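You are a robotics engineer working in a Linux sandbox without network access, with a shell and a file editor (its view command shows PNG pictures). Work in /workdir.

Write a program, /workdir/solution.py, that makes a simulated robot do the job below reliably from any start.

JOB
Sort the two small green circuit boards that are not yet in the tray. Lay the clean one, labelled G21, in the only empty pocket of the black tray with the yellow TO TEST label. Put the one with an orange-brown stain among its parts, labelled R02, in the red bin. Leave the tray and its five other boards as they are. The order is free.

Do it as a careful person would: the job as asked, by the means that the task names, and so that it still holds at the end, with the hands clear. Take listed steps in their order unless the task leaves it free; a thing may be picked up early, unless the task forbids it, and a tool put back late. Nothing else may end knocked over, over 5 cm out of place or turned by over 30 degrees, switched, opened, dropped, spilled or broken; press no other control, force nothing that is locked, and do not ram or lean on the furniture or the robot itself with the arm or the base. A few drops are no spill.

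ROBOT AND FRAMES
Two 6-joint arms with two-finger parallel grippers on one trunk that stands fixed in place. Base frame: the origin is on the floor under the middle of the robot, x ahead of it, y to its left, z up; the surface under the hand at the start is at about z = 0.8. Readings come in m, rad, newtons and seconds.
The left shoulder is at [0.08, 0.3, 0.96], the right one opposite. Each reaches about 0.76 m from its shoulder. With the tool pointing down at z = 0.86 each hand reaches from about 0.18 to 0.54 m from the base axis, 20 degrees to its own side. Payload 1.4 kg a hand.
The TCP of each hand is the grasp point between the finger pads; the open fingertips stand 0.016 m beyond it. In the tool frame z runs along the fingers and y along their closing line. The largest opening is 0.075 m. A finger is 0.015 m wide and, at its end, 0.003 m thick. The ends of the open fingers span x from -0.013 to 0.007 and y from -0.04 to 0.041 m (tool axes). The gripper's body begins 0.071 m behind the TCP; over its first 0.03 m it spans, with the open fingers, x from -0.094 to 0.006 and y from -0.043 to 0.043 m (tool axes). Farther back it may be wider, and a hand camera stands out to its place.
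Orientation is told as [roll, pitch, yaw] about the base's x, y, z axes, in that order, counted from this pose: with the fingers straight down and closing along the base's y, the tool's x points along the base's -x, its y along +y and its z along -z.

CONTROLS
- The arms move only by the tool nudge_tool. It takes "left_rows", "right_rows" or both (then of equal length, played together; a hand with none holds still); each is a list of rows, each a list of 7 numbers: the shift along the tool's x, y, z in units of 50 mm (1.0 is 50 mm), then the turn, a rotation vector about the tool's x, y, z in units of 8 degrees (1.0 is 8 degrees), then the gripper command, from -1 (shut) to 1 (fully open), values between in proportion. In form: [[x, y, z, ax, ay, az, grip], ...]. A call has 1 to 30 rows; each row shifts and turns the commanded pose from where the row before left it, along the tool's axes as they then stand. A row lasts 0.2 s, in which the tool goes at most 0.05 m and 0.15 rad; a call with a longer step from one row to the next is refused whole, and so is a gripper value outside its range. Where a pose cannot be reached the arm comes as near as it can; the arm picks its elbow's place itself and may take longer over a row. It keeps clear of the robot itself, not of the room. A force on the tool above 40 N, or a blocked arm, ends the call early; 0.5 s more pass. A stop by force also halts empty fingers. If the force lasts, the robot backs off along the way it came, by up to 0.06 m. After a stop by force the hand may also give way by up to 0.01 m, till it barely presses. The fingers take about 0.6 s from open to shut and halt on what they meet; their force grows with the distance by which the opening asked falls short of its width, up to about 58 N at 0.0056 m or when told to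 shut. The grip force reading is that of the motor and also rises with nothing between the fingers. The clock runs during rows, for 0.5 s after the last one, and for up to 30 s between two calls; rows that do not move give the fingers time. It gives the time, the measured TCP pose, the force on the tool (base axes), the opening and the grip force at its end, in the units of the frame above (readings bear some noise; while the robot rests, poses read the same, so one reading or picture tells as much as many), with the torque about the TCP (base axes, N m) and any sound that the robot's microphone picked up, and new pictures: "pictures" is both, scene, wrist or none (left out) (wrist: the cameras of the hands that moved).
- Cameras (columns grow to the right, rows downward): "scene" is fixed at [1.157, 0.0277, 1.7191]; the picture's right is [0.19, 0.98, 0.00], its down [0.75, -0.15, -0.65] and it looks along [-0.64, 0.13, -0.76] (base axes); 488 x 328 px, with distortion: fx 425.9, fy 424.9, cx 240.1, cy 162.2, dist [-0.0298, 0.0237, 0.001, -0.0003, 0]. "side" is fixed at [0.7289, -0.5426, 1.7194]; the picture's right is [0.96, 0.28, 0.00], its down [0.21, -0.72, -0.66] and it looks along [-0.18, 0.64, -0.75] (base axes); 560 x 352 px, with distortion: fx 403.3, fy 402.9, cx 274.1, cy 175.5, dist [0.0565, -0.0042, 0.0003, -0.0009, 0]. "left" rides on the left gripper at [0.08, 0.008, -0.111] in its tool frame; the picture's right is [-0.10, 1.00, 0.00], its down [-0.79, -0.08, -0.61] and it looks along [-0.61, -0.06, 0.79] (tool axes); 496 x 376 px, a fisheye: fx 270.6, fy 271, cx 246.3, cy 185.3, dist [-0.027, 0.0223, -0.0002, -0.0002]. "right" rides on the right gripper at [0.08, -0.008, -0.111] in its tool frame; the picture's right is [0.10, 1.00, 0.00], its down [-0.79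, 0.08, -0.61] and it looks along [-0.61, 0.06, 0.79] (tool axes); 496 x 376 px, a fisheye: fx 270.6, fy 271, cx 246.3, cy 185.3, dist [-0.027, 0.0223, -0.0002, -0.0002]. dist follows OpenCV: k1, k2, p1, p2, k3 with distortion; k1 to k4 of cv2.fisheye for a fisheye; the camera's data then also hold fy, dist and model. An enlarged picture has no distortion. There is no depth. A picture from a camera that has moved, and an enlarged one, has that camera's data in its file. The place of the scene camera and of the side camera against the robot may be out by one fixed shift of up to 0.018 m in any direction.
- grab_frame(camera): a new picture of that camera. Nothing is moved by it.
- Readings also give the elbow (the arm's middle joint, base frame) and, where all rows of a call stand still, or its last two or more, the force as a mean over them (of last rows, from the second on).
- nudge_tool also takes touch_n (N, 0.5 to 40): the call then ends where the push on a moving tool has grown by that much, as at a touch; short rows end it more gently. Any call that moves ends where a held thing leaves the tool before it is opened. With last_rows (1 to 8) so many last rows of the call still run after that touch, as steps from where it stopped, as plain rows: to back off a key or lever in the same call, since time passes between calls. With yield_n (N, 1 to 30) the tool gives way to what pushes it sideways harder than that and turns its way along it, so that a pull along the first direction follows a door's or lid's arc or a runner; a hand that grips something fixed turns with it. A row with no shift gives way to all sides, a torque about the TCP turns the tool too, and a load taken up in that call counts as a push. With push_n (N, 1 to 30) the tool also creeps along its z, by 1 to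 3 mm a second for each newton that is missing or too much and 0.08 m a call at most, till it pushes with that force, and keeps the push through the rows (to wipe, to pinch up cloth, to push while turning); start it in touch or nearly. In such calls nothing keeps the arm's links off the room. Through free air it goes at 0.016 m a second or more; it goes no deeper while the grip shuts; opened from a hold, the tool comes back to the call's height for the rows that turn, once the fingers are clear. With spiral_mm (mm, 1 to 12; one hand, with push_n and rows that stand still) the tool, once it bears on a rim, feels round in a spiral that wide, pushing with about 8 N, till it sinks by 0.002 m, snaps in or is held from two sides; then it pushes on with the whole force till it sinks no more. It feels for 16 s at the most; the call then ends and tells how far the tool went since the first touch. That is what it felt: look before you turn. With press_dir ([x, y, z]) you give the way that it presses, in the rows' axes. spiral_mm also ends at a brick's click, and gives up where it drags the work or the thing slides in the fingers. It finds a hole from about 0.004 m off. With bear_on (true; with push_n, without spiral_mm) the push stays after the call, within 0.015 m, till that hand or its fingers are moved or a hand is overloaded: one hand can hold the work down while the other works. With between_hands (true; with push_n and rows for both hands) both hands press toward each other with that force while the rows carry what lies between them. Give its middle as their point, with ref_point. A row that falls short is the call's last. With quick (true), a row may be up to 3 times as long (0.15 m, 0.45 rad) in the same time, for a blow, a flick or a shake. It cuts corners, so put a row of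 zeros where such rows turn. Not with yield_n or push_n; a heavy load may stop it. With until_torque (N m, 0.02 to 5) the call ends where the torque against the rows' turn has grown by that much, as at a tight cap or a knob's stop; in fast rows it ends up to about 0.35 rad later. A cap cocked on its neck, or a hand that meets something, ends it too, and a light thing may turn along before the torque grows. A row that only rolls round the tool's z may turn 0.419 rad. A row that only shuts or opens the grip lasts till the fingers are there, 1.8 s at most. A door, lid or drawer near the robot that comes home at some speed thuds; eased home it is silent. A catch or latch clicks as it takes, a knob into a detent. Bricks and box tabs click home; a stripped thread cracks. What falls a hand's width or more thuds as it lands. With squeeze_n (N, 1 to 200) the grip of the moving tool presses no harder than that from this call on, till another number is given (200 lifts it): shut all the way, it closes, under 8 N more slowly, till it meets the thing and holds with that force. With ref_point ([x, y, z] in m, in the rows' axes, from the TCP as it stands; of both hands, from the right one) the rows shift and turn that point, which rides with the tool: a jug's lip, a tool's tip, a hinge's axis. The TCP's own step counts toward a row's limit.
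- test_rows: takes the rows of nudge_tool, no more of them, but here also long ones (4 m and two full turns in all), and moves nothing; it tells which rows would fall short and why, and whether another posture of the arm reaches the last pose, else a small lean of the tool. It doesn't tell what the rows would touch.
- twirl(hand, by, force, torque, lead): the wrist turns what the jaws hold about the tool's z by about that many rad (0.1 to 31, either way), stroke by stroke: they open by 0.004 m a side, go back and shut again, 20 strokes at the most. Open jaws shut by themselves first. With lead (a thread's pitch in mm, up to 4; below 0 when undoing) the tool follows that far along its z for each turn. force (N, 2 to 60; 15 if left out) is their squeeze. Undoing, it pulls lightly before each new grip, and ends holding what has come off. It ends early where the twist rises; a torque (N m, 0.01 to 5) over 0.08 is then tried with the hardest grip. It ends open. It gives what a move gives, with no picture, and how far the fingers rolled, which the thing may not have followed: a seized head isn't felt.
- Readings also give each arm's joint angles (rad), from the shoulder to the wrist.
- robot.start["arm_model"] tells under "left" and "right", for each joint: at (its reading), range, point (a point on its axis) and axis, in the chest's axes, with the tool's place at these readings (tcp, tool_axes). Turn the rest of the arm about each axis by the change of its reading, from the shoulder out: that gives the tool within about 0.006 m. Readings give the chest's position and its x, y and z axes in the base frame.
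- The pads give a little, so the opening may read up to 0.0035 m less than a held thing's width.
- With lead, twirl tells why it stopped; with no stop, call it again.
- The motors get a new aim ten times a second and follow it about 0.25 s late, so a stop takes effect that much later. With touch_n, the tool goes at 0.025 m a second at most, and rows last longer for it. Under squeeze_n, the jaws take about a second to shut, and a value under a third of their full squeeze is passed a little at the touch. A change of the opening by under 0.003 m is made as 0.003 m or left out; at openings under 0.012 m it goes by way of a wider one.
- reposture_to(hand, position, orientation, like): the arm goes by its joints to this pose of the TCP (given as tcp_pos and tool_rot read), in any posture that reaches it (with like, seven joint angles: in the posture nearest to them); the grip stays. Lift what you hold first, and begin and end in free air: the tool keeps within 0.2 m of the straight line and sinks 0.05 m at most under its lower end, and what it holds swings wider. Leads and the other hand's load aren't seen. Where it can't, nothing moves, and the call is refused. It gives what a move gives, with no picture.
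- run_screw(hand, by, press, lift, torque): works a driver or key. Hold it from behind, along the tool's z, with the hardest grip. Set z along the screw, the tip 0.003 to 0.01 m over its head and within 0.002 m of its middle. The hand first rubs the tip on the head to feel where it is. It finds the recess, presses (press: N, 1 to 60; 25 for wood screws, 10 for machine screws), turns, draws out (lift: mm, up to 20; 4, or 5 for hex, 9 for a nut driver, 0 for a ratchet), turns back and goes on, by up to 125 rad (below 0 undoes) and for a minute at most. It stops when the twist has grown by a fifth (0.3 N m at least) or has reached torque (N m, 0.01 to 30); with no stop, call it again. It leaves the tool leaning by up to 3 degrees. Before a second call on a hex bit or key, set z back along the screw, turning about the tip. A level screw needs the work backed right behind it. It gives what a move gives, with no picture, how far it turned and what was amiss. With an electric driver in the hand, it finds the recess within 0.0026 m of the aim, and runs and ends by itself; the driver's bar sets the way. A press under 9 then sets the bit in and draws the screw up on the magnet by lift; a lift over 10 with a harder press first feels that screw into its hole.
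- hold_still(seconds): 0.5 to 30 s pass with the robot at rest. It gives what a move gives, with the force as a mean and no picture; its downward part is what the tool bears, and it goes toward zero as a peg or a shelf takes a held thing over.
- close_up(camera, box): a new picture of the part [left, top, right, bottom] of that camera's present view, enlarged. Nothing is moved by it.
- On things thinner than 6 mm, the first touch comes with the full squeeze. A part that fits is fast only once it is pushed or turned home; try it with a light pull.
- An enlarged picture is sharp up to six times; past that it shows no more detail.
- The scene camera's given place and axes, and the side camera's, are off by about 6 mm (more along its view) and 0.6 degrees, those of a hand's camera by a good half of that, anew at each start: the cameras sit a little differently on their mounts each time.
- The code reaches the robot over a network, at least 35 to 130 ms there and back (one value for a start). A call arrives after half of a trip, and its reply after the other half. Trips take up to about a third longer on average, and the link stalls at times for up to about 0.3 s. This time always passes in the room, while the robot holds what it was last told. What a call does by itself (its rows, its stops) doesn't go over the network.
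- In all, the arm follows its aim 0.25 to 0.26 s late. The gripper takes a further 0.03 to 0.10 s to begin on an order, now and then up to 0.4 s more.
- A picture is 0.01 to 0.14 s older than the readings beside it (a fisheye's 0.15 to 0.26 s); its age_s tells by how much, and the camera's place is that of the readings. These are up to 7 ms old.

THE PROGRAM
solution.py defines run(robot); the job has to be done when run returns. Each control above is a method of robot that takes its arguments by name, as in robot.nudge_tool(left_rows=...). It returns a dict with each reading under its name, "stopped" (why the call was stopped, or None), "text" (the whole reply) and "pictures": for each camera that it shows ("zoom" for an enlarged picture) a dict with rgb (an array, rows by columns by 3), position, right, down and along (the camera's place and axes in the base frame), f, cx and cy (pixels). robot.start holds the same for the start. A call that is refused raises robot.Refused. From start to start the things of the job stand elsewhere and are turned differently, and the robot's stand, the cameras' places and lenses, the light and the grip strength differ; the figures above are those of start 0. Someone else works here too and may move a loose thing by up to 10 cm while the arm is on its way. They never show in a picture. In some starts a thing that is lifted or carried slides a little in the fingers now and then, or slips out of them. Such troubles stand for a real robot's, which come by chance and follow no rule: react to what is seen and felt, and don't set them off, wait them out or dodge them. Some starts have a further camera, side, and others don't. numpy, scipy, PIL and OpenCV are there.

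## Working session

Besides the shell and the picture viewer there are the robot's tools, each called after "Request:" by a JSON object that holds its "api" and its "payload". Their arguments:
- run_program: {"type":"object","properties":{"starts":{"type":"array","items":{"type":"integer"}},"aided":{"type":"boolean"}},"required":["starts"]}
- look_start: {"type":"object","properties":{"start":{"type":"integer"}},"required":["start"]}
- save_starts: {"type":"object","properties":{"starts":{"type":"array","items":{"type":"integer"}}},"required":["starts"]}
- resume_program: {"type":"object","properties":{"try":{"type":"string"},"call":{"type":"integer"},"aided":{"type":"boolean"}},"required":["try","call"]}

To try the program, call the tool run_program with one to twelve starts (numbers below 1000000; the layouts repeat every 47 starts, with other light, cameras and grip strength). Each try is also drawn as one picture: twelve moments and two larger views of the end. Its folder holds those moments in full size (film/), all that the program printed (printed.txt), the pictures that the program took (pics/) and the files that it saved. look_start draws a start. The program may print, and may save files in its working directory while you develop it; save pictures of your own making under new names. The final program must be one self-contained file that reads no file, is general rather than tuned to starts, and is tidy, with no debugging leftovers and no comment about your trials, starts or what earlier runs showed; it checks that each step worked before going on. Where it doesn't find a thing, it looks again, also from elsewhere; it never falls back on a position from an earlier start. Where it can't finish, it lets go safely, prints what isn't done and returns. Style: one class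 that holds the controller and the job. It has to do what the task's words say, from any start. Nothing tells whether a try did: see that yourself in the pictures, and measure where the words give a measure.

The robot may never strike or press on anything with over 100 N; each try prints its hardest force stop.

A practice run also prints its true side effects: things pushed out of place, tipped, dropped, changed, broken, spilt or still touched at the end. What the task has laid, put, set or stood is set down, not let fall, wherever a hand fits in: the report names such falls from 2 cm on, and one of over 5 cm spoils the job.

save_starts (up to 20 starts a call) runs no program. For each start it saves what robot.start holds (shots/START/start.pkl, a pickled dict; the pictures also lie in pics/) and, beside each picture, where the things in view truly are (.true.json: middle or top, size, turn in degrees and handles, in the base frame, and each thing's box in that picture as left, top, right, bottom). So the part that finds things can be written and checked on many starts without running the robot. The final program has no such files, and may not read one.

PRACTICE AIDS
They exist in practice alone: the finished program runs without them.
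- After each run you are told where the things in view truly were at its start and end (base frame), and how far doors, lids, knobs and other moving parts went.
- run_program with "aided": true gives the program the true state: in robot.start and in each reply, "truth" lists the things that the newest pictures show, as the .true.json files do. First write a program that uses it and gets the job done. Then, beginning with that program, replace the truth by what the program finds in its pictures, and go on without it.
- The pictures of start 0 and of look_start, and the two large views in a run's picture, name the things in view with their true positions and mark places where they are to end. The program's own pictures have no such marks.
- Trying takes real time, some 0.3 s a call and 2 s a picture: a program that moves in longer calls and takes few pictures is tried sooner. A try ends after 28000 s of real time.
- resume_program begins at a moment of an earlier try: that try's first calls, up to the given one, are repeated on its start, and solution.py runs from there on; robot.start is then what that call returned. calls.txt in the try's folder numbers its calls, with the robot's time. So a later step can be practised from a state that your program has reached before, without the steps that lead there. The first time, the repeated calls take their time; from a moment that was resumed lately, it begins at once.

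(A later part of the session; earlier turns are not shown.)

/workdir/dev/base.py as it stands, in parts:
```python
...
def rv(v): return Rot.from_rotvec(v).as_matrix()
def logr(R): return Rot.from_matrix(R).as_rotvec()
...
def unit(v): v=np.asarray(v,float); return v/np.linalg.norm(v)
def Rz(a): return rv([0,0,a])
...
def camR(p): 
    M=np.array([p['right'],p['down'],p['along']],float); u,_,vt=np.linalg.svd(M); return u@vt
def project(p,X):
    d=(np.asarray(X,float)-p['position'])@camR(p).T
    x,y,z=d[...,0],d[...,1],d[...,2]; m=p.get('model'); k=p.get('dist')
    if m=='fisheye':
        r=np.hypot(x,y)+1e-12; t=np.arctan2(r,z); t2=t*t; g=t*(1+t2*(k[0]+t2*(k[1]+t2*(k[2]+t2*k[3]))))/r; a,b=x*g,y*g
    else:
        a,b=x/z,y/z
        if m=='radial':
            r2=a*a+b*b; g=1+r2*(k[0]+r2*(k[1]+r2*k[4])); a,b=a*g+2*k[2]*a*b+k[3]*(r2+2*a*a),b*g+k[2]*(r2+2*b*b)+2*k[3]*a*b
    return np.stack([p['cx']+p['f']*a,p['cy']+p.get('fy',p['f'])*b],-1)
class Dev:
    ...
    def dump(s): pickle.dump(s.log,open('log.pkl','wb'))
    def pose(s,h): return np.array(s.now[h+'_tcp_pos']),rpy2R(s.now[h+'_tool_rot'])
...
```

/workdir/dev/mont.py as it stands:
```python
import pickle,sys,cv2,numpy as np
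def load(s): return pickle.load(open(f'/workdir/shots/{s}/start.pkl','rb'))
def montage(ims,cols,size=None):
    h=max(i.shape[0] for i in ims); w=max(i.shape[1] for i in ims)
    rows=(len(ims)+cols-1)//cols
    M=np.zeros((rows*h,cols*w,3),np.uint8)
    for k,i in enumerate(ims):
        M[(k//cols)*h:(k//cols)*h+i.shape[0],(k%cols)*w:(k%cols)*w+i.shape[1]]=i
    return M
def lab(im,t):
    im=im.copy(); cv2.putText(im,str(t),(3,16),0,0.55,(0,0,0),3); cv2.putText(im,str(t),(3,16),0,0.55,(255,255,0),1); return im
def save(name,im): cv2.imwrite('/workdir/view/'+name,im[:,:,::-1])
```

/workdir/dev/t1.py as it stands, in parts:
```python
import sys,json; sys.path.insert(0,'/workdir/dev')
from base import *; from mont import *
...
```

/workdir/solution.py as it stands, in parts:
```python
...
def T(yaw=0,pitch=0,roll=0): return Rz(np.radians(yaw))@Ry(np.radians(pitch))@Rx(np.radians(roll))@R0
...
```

Request:
{"api": "run_program", "payload": {"starts": [3], "aided": true}}

```text
start 3: the program ran to its end; ended at 67 s after 64 calls; force stops 0; side effects: none; picture: runs/005_start3/film.png
truly, at the start (base frame, m): circuit board middle [0.3, -0.015, 0.808], turned -109.0 degrees; feed tray free pocket top [0.378, -0.198, 0.832], turned 180.0 degrees; circuit board middle [0.338, 0.255, 0.805], turned -92.0 degrees; reject bin middle [0.629, 0.154, 0.862], turned 43.0 degrees; circuit board middle [0.379, -0.302, 0.837], turned 180.0 degrees; circuit board middle [0.452, -0.301, 0.837], turned -180.0 degrees; small board tray middle [0.452, -0.25, 0.832], turned 180.0 degrees; circuit board middle [0.452, -0.198, 0.837], turned 180.0 degrees; circuit board middle [0.525, -0.301, 0.837], turned -180.0 degrees; circuit board middle [0.526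, -0.199, 0.837], turned 180.0 degrees; nest brush middle [0.67, 0.43, 0.824], turned -168.0 degrees; rework mat middle [0.362, 0.0, 0.801], turned 180.0 degrees; near tester start button middle [0.552, -0.682, 0.931], slid to -0.0 (shut 0.0, open 0.004); near tester power switch middle [0.616, -0.673, 0.936], turned to 90.0 degrees (shut 0.0, open 90.0)
truly, at the end (base frame, m): circuit board middle [0.3, -0.015, 0.808], turned -109.0 degrees; feed tray free pocket top [0.378, -0.198, 0.832], turned 180.0 degrees; circuit board middle [0.338, 0.255, 0.805], turned -92.0 degrees; reject bin middle [0.629, 0.154, 0.862], turned 43.0 degrees; circuit board middle [0.452, -0.198, 0.837], turned 180.0 degrees; rework mat middle [0.362, 0.0, 0.801], turned 180.0 degrees; circuit board middle [0.379, -0.302, 0.837], turned 180.0 degrees; small board tray middle [0.452, -0.25, 0.832], turned 180.0 degrees; circuit board middle [0.452, -0.301, 0.837], turned -180.0 degrees; nest brush middle [0.67, 0.43, 0.824], turned -168.0 degrees; circuit board middle [0.526, -0.199, 0.837], turned 180.0 degrees; circuit board middle [0.525, -0.301, 0.837], turned -180.0 degrees; sponge middle [0.83, 0.43, 0.816]
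truly, parts that move: near tester start button slides from 0 (shut) to 4 (open) mm: -0 at the start, -0 to -0 on the way, -0 at the end; near tester power switch turns from 0 (shut) to 90 (open) degrees: 90 at the start, 90 to 90 on the way, 90 at the end; near tester reset button slides from 0 (shut) to 4 (open) mm: -0 at the start, -0 to -0 on the way, -0 at the end
t [ 12.1  -7.1 -60.7] cmd-p [30.7  1.1 14.6] [ 0.2 14.  -0. ] F [3.8, 1.9, 1.4] gap 0.075 0.0 None
ik (array([0.1157, 0.6224, 1.486 , 1.3802, 1.5313, 0.1088]), np.float64(0.09690226163625432), np.float64(0.1558468813239151))
 30.6 [0.3487 0.2566 0.892 ] rot [ 0.3 19.4  0. ] cmd-p [ 0.4 -1.6 -2.2] [-0.3  0.6  0.1] F [-8.6, 0.6, -0.7] gap 0.075 0.2 None
ik (array([ 0.5067,  0.3173,  1.9315,  1.0676,  1.8745, -1.0373]), np.float64(0.17373509605703963), np.float64(0.4683972271601311))
 34.5 [0.3375 0.2439 0.8871] rot [ -0.8  20.  -89.7] cmd-p [0.5 0.  2.7] [ 0.  -0.8 -0.6] F [3.7, -0.5, -1.7] gap 0.075 0.1 None
ik (array([ 0.3777, -0.1768,  2.3361,  0.7601,  1.8423,  0.8708]), np.float64(0.2582660512509745), np.float64(0.7178803087766865))
 39.4 [0.2852 0.2232 0.8904] rot [  0.1 -19.6  29.6] cmd-p [-0.8  0.9 -0.1] [ 0.1 -0.4  0.3] F [2.5, 0.1, -0.2] gap 0.075 0.2 None
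ik (array([0.7338, 0.968 , 0.8599, 1.5778, 1.3397, 0.703 ]), np.float64(0.02457058986792332), np.float64(-0.04175713366678435))
 42.0 [ 0.3113 -0.0078  0.8946] rot [-0.  18.4  1. ] cmd-p [-0.2 -7.2 -1.8] [-0.   1.6 -1. ] F [-6.5, 7.0, -1.3] gap 0.075 0.1 None
ik (array([ 1.056 ,  1.1406,  0.5334,  1.7744,  1.74  , -0.4885]), np.float64(0.005533998403151941), np.float64(-0.23841370052228594))
 43.2 [ 0.3107 -0.0087  0.8942] rot [-0.2 18.6 -0.5] cmd-p [-10.7 -17.4  -1.4] [  1.2   0.9 -89.5] F [2.4, -2.6, 0.4] gap 0.075 0.0 None
ik (array([1.116 , 0.5094, 1.5088, 1.1484, 1.919 , 1.644 ]), np.float64(0.100367794676266), np.float64(0.387627395979697))
 46.7 [ 0.3209 -0.0399  0.8871] rot [11.1 -4.9 70.2] cmd-p [-74.5  -6.    6.2] [  4.6 -18.4 -42.2] F [-1.9, 2.9, -1.3] gap 0.075 0.2 None
 50.4 [ 0.3122 -0.1383  0.9815] rot [-13.7 -19.4  89.6] cmd-p [47.8 18.3 18.5] [ 0.6 12.9  5. ] F [-2.7, -2.4, -1.9] gap 0.075 0.1 None
 52.6 [0.3118 0.1751 0.8863] rot [ 2.  17.8 42.9] cmd-p [ 68.2 -55.1  43.7] [  4.8 -17.7 -42.2] F [-2.0, -0.5, -1.5] gap 0.075 0.1 None
 56.9 [0.3127 0.1765 0.8863] rot [-18.    2.  -47.3] cmd-p [ 67.3 -56.5  43.7] [  4.8 -17.9 -42.7] F [2.5, -0.6, -1.1] gap 0.075 0.0 None
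 61.5 [0.4712 0.293  0.949 ] rot [  3.3 -51.5  38.9] cmd-p [  78.8 -193.   101. ] [  4.7 -18.4 -41.5] F [-6.9, 3.0, -1.5] gap 0.075 0.0 None
 65.2 [0.4747 0.2921 0.9515] rot [ 51.7  -2.6 -45.1] cmd-p [  75.3 -192.1   98.5] [  6.2 -17.6 -42.1] F [0.7, 0.0, 0.7] gap 0.075 0.0 None
 66.9 [0.4742 0.2925 0.9509] rot [ 51.8  -2.  -45.3] cmd-p [  75.8 -192.5   99.1] [  5.6 -17.8 -42. ] F [-1.9, 1.6, -0.5] gap 0.0 41.4 None
```

```bash
cd /workdir; python3 -c "
import sys,pickle; sys.path.insert(0,'dev')
from mont import *
L=pickle.load(open('runs/005_start3/log.pkl','rb'))
for i,(n,k,o) in enumerate(L):
    if n.startswith('nudge'):
        x=[l for l in o['text'].split('\n') if not l.startswith(('left_','right_','chest','clock'))]
        if x: print(i,x)
print([k for k in L[-8][2]])
z=[lab(o['pictures']['zoom']['rgb'],i) for i,(n,k,o) in enumerate(L) if n.startswith('close')]
save('z.png',montage(z[:10],4))
save('z2.png',montage(z[10:],4))
"; head -14 runs/005_start3/printed.txt | cut -c1-200
```

```text
1 ["right joints allow a turn about the tool's z of: [2.094, -2.094]"]
2 ["left joints allow a turn about the tool's z of: [2.094, -2.094]"]
3 ["right joints allow a turn about the tool's z of: [1.745, -2.443]"]
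6 ['right hand out of reach, approached as far as the arm can: row 2 (row 2: joint 4 at its end (1 is at the shoulder); short by 0.005 m and 0.035 rad)', "right joints allow a turn about the tool's z of: [1.745, -2.443]"]
9 ["right joints allow a turn about the tool's z of: [2.618, -1.571]"]
12 ["right joints allow a turn about the tool's z of: [0.175, -4.014]"]
15 ["right joints allow a turn about the tool's z of: [2.967, -1.222]"]
18 ["right joints allow a turn about the tool's z of: [0.524, -3.665]"]
21 ["right joints allow a turn about the tool's z of: [2.793, -1.571]"]
26 ["left joints allow a turn about the tool's z of: [2.269, -1.92]"]
29 ["left joints allow a turn about the tool's z of: [0.873, -3.316]"]
32 ["left joints allow a turn about the tool's z of: [3.142, -1.047]"]
35 ['left hand out of reach, approached as far as the arm can: row 8 (row 8: joint 4 at its end (1 is at the shoulder); short by 0.005 m and 0.017 rad)', "left joints allow a turn about the tool's z of: [0.0, -1.222]"]
38 ['left hand out of reach, approached as far as the arm can: row 1 (row 1: joint 4 at its end (1 is at the shoulder); short by 0.002 m and 0.087 rad)', "left joints allow a turn about the tool's z of: [0.0, -1.396]"]
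41 ['left hand out of reach, approached as far as the arm can: row 12 (row 12: joint 6 at its end (1 is at the shoulder); short by 0.003 m and 0.07 rad)', "left joints allow a turn about the tool's z of: [0.524, 0.0]"]
44 ['right hand out of reach, approached as far as the arm can: row 14 (row 14: the arm would meet the other arm; short by 0.013 m and 0.07 rad)', "right joints allow a turn about the tool's z of: [0.0, -1.047]"]
45 ["left joints allow a turn about the tool's z of: [3.142, -1.047]"]
50 ["left joints allow a turn about the tool's z of: [1.571, -2.618]"]
55 ["left joints allow a turn about the tool's z of: [2.793, -1.222]"]
58 ["left joints allow a turn about the tool's z of: [1.396, -2.793]"]
61 ["left joints allow a turn about the tool's z of: [1.396, -2.793]"]
['stopped', 'text', '3.65 times; it has an f, cx and cy of its own', 'truth', 'pictures']
ik (array([0.3084, 0.2449, 1.6091, 1.2875, 1.5708, 0.3084]), np.float64(0.11621437676319513), np.float64(0.24847612335602443))
 3.9 [ 0.3372 -0.1998  0.9644] rot [0.2 0.6 0.2] cmd-p [-1.   1.8  0.6] [-0.2 -0.6 -0.2] F [0.9, -0.3, 0.2] gap 0.075 0.1 None
ik (array([0.2252, 1.028 , 0.4869, 2.0533, 1.4763, 0.2047]), np.float64(0.003922044595571439), np.float64(-0.5172664306953352))
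 5.2 [ 0.3603 -0.1986  0.9679] rot [-0.3 10.3 -0.3] cmd-p [34.7  0.6  2.6] [ 0.3 14.7  0.2] F [-6.3, -1.8, -1.7] gap 0.075 0.1 None
ik (array([ 0.4445,  0.5577,  1.2181,  1.583 ,  1.718 , -0.5866]), np.float64(0.06046426201136845), np.float64(-0.04700737023254398))
 8.1 [ 0.3409 -0.2049  0.9613] rot [-11.8   7.7  57. ] cmd-p [33.7  1.  10. ] [-0.1 13.7  0.6] F [5.0, 2.9, 1.7] gap 0.075 0.1 None
ik (array([0.1511, 0.1836, 1.7036, 1.2278, 1.3983, 1.7242]), np.float64(0.13206799529476232), np.float64(0.308164988722365))
 13.7 [ 0.3456 -0.1808  0.9612] rot [ 14.5   9.7 -87.4] cmd-p [32.4  1.4  9. ] [-0.  14.3 -0.1] F [3.3, -0.4, 0.7] gap 0.075 0.1 None
ik (array([ 0.5734,  0.4754,  1.3732,  1.4879,  1.8622, -0.9687]), np.float64(0.0806083295562603), np.float64(0.04805497132086467))
 20.3 [ 0.3448 -0.1932  0.9612] rot [-14.7  19.1  84.4] cmd-p [33.2  0.3 10.2] [-0.2 13.8  0.7] F [2.3, 0.9, 1.3] gap 0.075 0.0 None
ik (array([0.304 , 0.2388, 1.6169, 1.286 , 1.5708, 1.3512]), np.float64(0.11747838789262788), np.float64(0.25002704727933134))
 25.8 [ 0.3264 -0.1629  0.9504] rot [ 12.1  -7.1 -60.7] cmd-p [30.7  1.1 14.6] [ 0.2 14.  -0. ] F [3.8, 1.9, 1.4] gap 0.075 0.0 None
ik (array([0.1157, 0.6224, 1.486 , 1.3802, 1.5313, 0.1088]), np.float64(0.09690226163625432), np.float64(0.1558468813239151))
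 30.6 [0.3487 0.2566 0.892 ] rot [ 0.3 19.4  0. ] cmd-p [ 0.4 -1.6 -2.2] [-0.3  0.6  0.1] F [-8.6, 0.6, -0.7] gap 0.075 0.2 None
```

View /workdir/view/z.png

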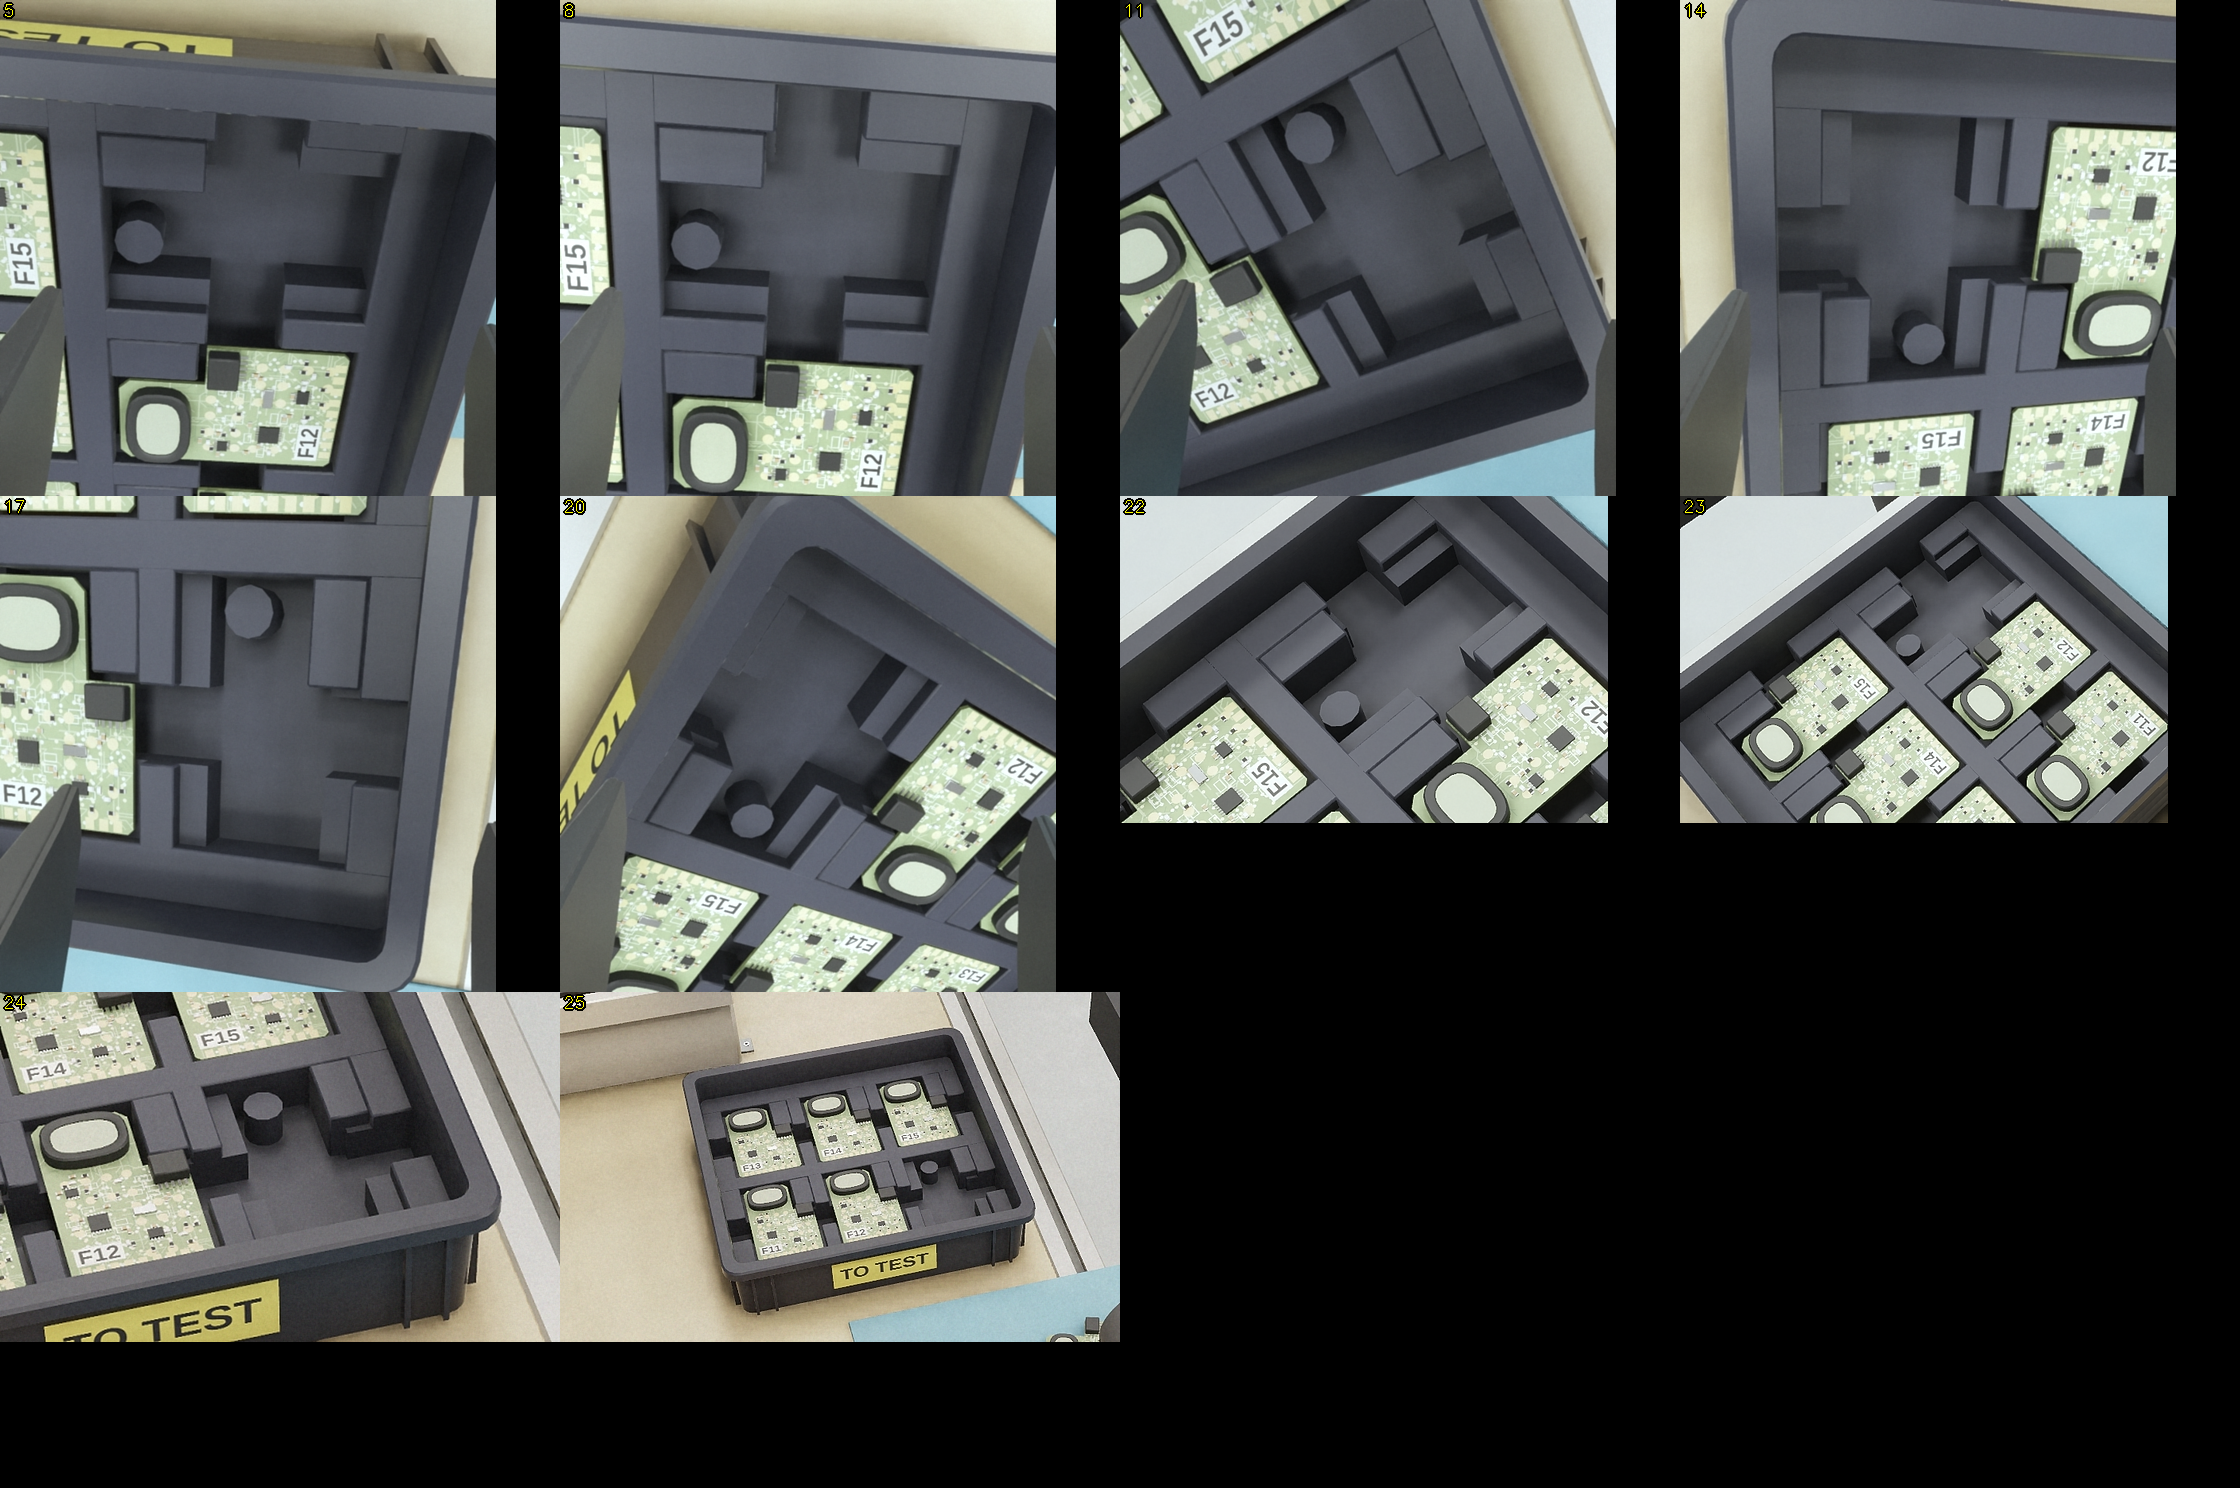

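```bash
cd /workdir; python3 -c "
import sys,pickle; sys.path.insert(0,'dev')
from mont import *
L=pickle.load(open('runs/005_start3/log.pkl','rb'))
z=[lab(o['pictures']['zoom']['rgb'],i) for i,(n,k,o) in enumerate(L) if n.startswith('close')]
save('z2.png',montage([z[i] for i in (10,11,12,13,22,24,25,26,27)],3))
"
```

```text
(no output)
```

View /workdir/view/z2.png

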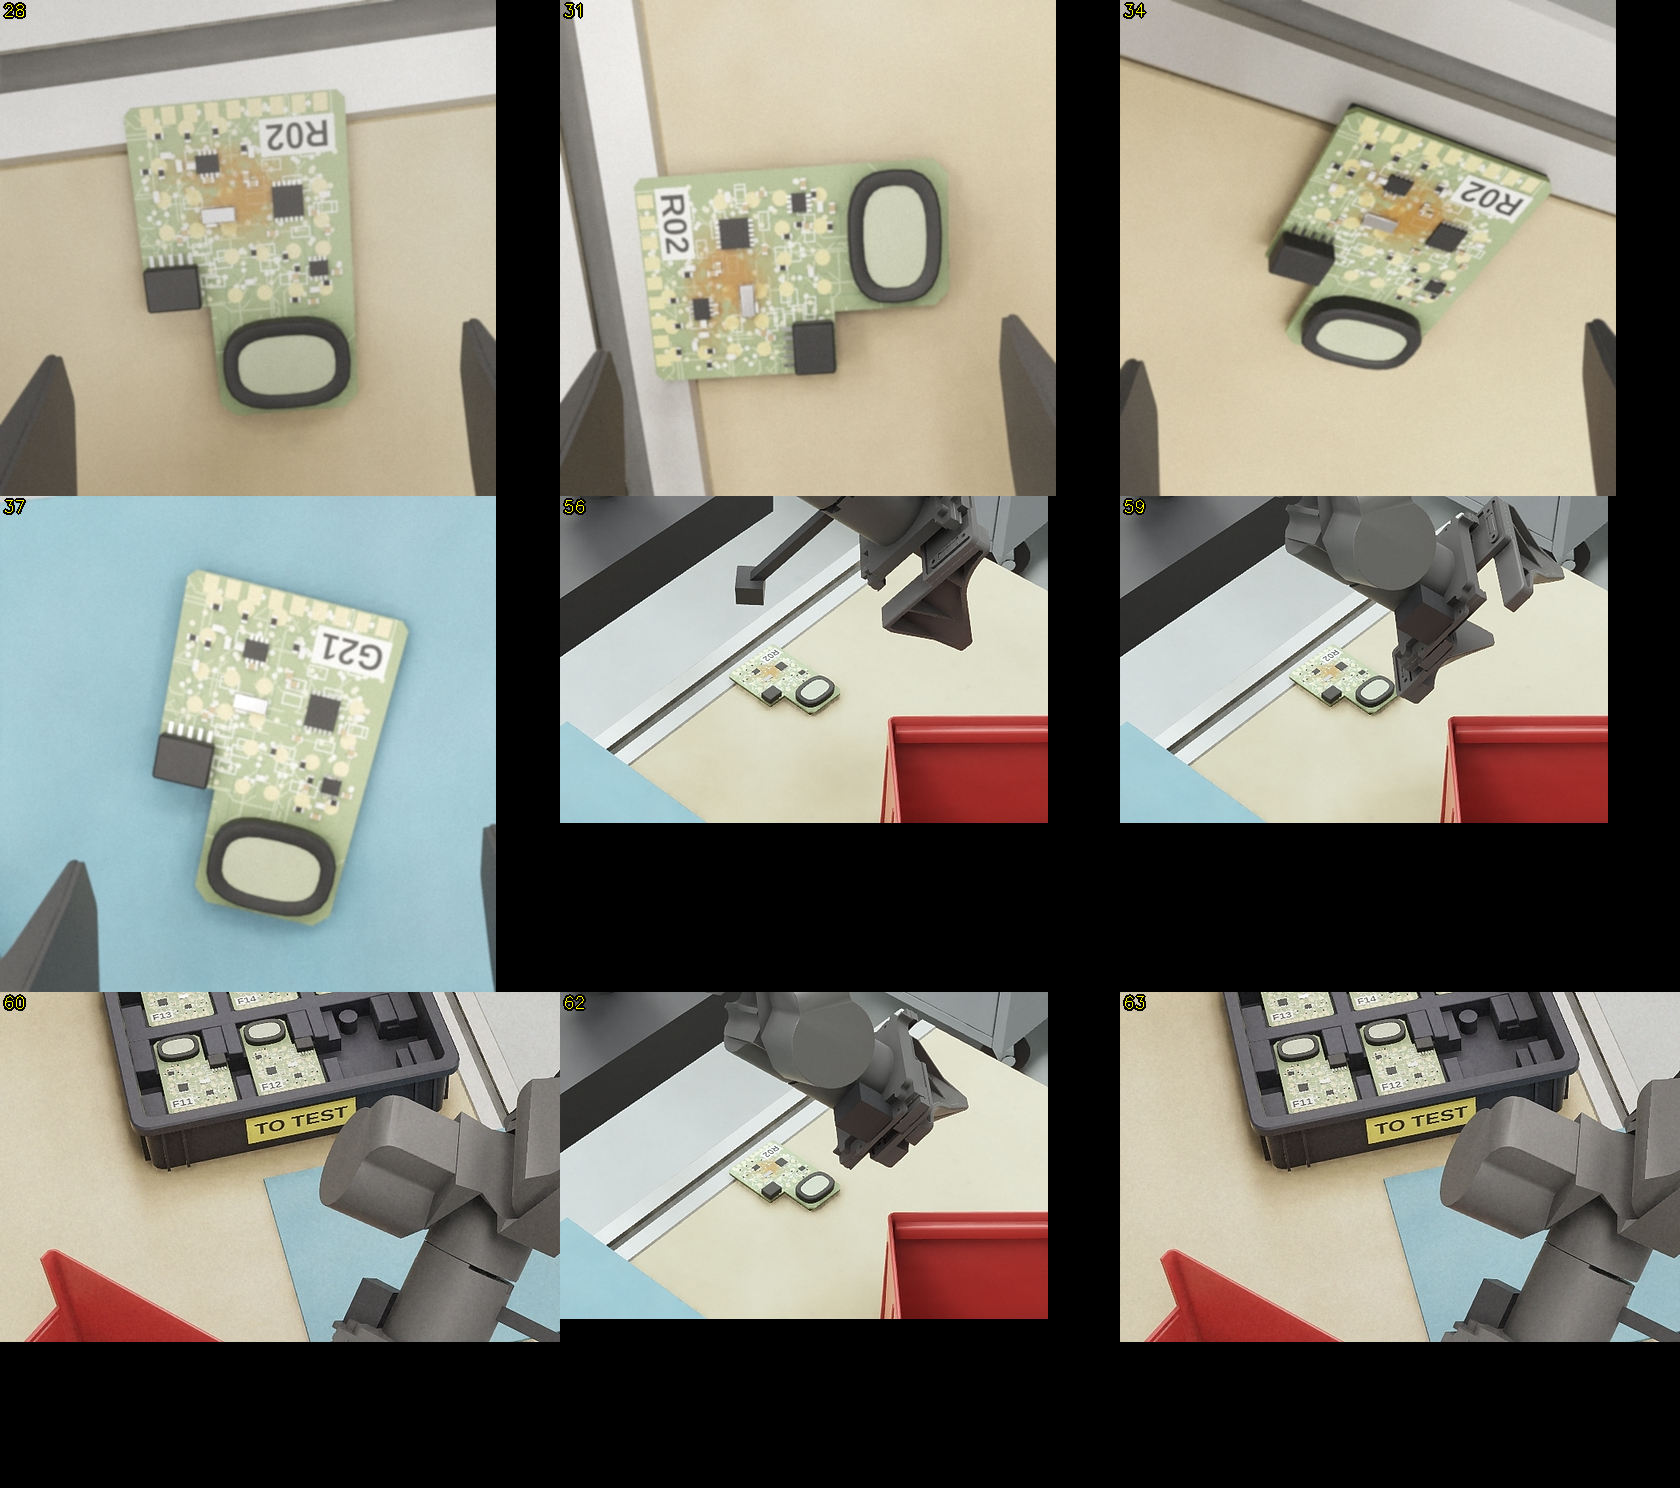

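```bash
cd /workdir
cat > dev/meas1.py <<'E'
import sys; sys.path.insert(0,'/workdir/dev')
from base import *; from mont import *
L=pickle.load(open('runs/005_start3/log.pkl','rb'))
p=L[37][2]['pictures']['zoom']; im=p['rgb']
# outline lines in picture 37 from the green mask
f=im.astype(np.float32); g=cv2.GaussianBlur(f[...,2]-f[...,0],(0,0),.8)
def line(a,b):
    a,b=np.array(a,float),np.array(b,float); n=unit([a[1]-b[1],b[0]-a[0]]); P=[]
    for t in np.linspace(.1,.9,40):
        c=a+t*(b-a); o=np.arange(-8,8,.1); X=(c+o[:,None]*n).astype(np.float32)
        v=cv2.remap(g,X[None,:,0],X[None,:,1],cv2.INTER_CUBIC)[0]; d=np.abs(v[6:]-v[:-6]); P.append(X[3+d.argmax()])
    vx,vy,x,y=cv2.fitLine(np.array(P),cv2.DIST_HUBER,0,.01,.01).ravel(); return np.cross([x,y,1],[x+vx,y+vy,1])
O=np.array([0,992]); 
top=line([198,75],[400,122]); right=line([408,135],[332,412]); bot=line([203,403],[315,428]); left=line([188,85],[162,225])
def X(a,b): c=np.cross(a,b); return c[:2]/c[2]
px=np.array([X(top,left),X(top,right),X(bot,right),X(bot,left)]); print(px)
obj=np.array([[28,-42,0],[-28,-42,0],[-28,42,0],[28,42,0]],float)/1e3
K=np.array([[p['f'],0,p['cx']],[0,p['f'],p['cy']],[0,0,1]])
ok,r,t=cv2.solvePnP(obj,px,K,None,flags=cv2.SOLVEPNP_IPPE); r,t=cv2.solvePnPRefineLM(obj,px,K,None,r,t)
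print(t.ravel(),cv2.projectPoints(obj,r,t,K,None)[0][:,0]-px)
Rb=camR(p).T@cv2.Rodrigues(r)[0]; print(Rb, p['position']+camR(p).T@t.ravel())
S=12; xs=np.arange(-34,34,1/S); ys=np.arange(-48,48,1/S)
G=np.stack(np.meshgrid(xs,ys),-1); G=np.dstack([G,np.zeros(G.shape[:2])])/1e3
uv=cv2.projectPoints(G.reshape(-1,3),r,t,K,None)[0].reshape(*G.shape[:2],2).astype(np.float32)
o=cv2.remap(im,uv[...,0],uv[...,1],cv2.INTER_CUBIC); np.save('dev/boardtex.npy',o); o=o.copy()
for x in range(-30,31,10): cv2.line(o,((x+34)*S,0),((x+34)*S,2000),(255,0,0),1); cv2.putText(o,str(x),((x+34)*S+2,14),0,.5,(0,0,0))
for y in range(-40,41,10): cv2.line(o,(0,(y+48)*S),(2000,(y+48)*S),(255,0,0),1); cv2.putText(o,str(y),(0,(y+48)*S-2),0,.5,(0,0,0))
save('z.png',o); pickle.dump((r,t),open('dev/p37.pkl','wb'))
E
python3 dev/meas1.py
```

```text
[[188.5878  70.3063]
 [410.4017 126.9352]
 [325.7719 432.3571]
 [132.6292 389.2298]]
[-0.0034 -0.044   0.2154] [[ 0.0344  0.2878]
 [ 0.1502 -0.2232]
 [-0.0437 -0.0389]
 [-0.1672 -0.0417]]
[[-0.3013  0.9522  0.0498]
 [-0.9532 -0.3021  0.0106]
 [ 0.0251 -0.0443  0.9987]] [ 0.2993 -0.0125  0.8065]
```

View /workdir/view/z.png

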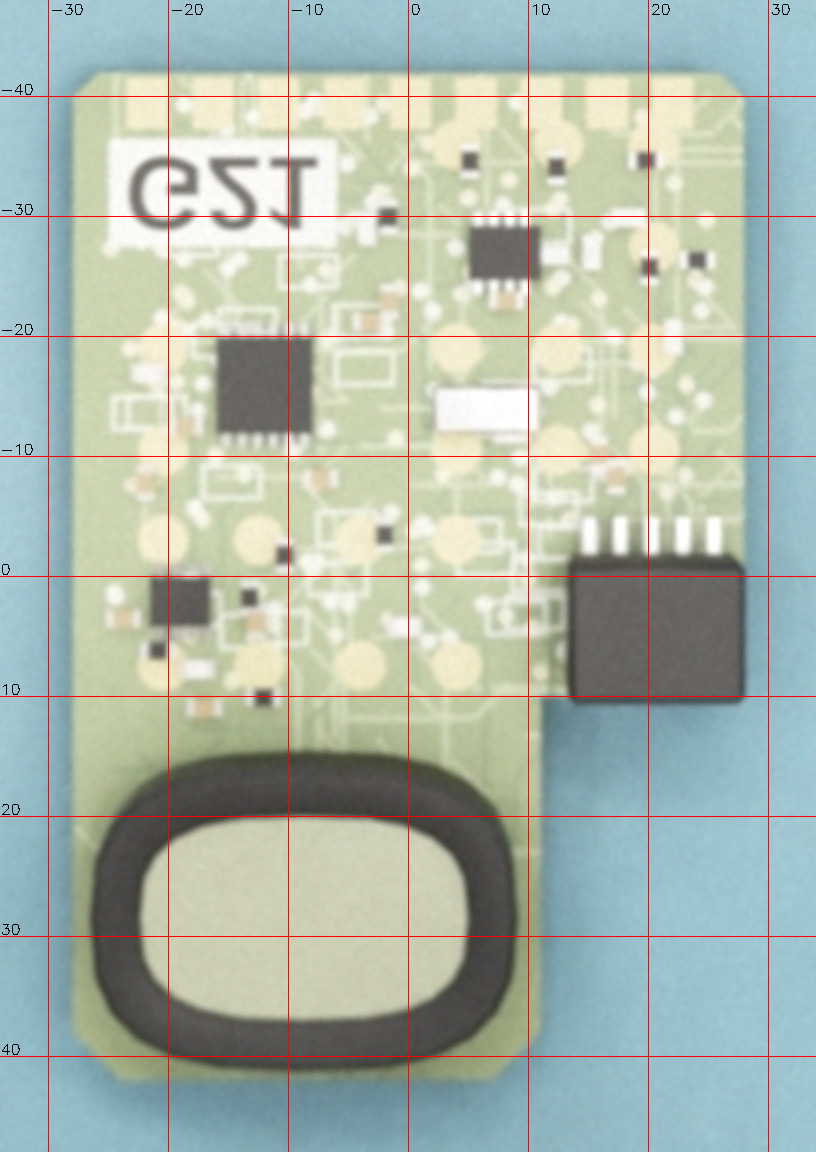

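```bash
cd /workdir; cat > dev/meas2.py <<'E'
import sys; sys.path.insert(0,'/workdir/dev')
from base import *; from mont import *
from scipy.optimize import least_squares
tex=cv2.resize(np.load('dev/boardtex.npy'),None,fx=.5,fy=.5,interpolation=cv2.INTER_AREA); S=6
tx=lambda u:(u+.25)/S-np.array([34,48])
mask=np.zeros(tex.shape[:2],np.uint8)
def rect(x0,y0,x1,y1,v): mask[int((y0+48)*S):int((y1+48)*S),int((x0+34)*S):int((x1+34)*S)]=v
rect(-26.5,-41,26.5,8,255); rect(-26,-38,-5,-26,0); rect(10,-9,30,12,0); rect(-18,-22,-6,-10,0); rect(0,-19,13,-9,0); rect(3,-31,13,-22,0); rect(-23,-2,-15,6,0)
def planepose(p,Rb,tb):
    """refine board-top-plane pose by photometric alignment"""
    ys,xs=np.nonzero(mask[::2,::2]); ys*=2; xs*=2; X=np.c_[tx(np.c_[xs,ys]),np.zeros(len(xs))]/1e3
    mm=np.linalg.norm(p['position']-tb)/p['f']*1e3
    def hp(a,s1,s2): a=a.astype(np.float32).mean(2); return cv2.GaussianBlur(a,(0,0),s1)-cv2.GaussianBlur(a,(0,0),s2)
    from scipy.ndimage import map_coordinates
    for sg in (1.5,.8,.4):
        A=hp(tex,sg*S,3*S)[ys,xs]; A=(A-A.mean())/A.std(); B=hp(p['rgb'],sg/mm,3/mm)
        def res(v):
            u=project(p,X@(rv(v[3:]*.03)@Rb).T+tb+v[:3]*1e-3); b=map_coordinates(B,[u[:,1],u[:,0]],order=1); return (b-b.mean())/b.std()-A
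        v=least_squares(res,np.zeros(6),diff_step=None,loss='soft_l1',f_scale=.5,jac=lambda v:np.stack([(res(v+e*.05)-res(v-e*.05))/.1 for e in np.eye(6)],1),max_nfev=25).x
        Rb=rv(v[3:]*.03)@Rb; tb=tb+v[:3]*1e-3; c=1-(res(v)**2).mean()/2
    return Rb,tb,c
def ortho(p,Rb,tb,S,hx,hy,z=0):
    G=np.stack(np.meshgrid(np.arange(-hx,hx,1/S),np.arange(-hy,hy,1/S)),-1); G=np.dstack([G,np.full(G.shape[:2],z)])/1e3
    u=project(p,G@Rb.T+tb).astype(np.float32); return cv2.remap(p['rgb'],u[...,0],u[...,1],cv2.INTER_CUBIC)
def locate(p,c,yaw):
    Rb=Rz(np.radians(yaw)); tb=np.array(c,float); best=(-1,)
    t=cv2.resize(tex,None,fx=1/3,fy=1/3,interpolation=cv2.INTER_AREA).astype(np.float32).mean(2)[14:120,14:122]
    for a in range(-6,7,2):
        R=Rb@Rz(np.radians(a)); o=ortho(p,R,tb,2,59,73).astype(np.float32).mean(2)
        r=cv2.matchTemplate(cv2.GaussianBlur(o,(0,0),1.5),cv2.GaussianBlur(t,(0,0),1.5),cv2.TM_CCOEFF_NORMED); _,m,_,l=cv2.minMaxLoc(r)
        if m>best[0]: best=(m,R,tb+R@[(l[0]-14-50)/2e3,(l[1]-14-50)/2e3,0])
    return planepose(p,*best[1:])
if __name__=='__main__':
    L=pickle.load(open('runs/005_start3/log.pkl','rb')); V=[]
    for i,c,yaw in [(28,[.338,.255,.803],-92),(31,[.338,.255,.803],-92),(34,[.338,.255,.803],-92),(37,[.3,-.015,.806],-109),(40,[.3,-.015,.806],-109),(43,[.3,-.015,.806],-109)]+[(i,[.452,-.198,.835],180) for i in (5,8,11,14,20,22,24)]:
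        p=L[i][2]['pictures']['zoom']; R,t,k=locate(p,c,yaw); print(i,round(k,2),((t-c)*1e3).round(1),np.degrees(logr(R@Rz(np.radians(yaw)).T)).round(1),'view',unit(R.T@(p['position']-t)).round(2)); V.append((i,p,R,t,k))
    pickle.dump(V,open('dev/V.pkl','wb'))
    save('z.png',montage([lab(ortho(p,R,t,4,38,54),i) for i,p,R,t,k in V],5))
E
python3 dev/meas2.py
```

```text
28 0.76 [-0.1 -1.1 -2.3] [-1.5  1.7  1.4] view [-0.02 -0.15  0.99]
31 0.9 [-4.8 -1.9 -6.9] [-2.3  1.6  1.1] view [-0.09  0.03  1.  ]
34 0.86 [ 2.2  3.9 -5. ] [-1.1  1.6  0.6] view [ 0.37 -0.65  0.66]
37 1.0 [-0.7  2.6  0.5] [-0.6  2.9  1.4] view [ 0.01 -0.19  0.98]
40 1.0 [-0.9  2.3  1.1] [-0.6  2.8  1.5] view [ 0.01 -0.19  0.98]
43 0.91 [-4.2  9.   2. ] [-0.6  2.5  1.6] view [0.54 0.17 0.82]
5 0.71 [-12.1  -1.4  -3. ] [-1.5  4.5  0.7] view [0.66 0.04 0.75]
8 0.86 [-12.5  -2.7   0.7] [-1.2  4.2  0.3] view [0.54 0.03 0.84]
11 0.38 [-19.3 -15.8  18.7] [-5.5  8.9  1.3] view [0.65 0.2  0.74]
14 0.84 [-5.9  3.9 -9.2] [-0.7  3.8  0.7] view [ 0.52 -0.24  0.82]
20 0.69 [-6.6 -0.9 -9.6] [-1.7  4.2  0.4] view [ 0.67 -0.31  0.68]
22 0.74 [-3.1 16.  -0.9] [ 0.5 -1.4 -0.5] view [-0.48  0.2   0.85]
24 0.73 [-9.4 -1.2  6.1] [ 0.4 -0.3 -0.5] view [-0.12 -0.69  0.71]
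```

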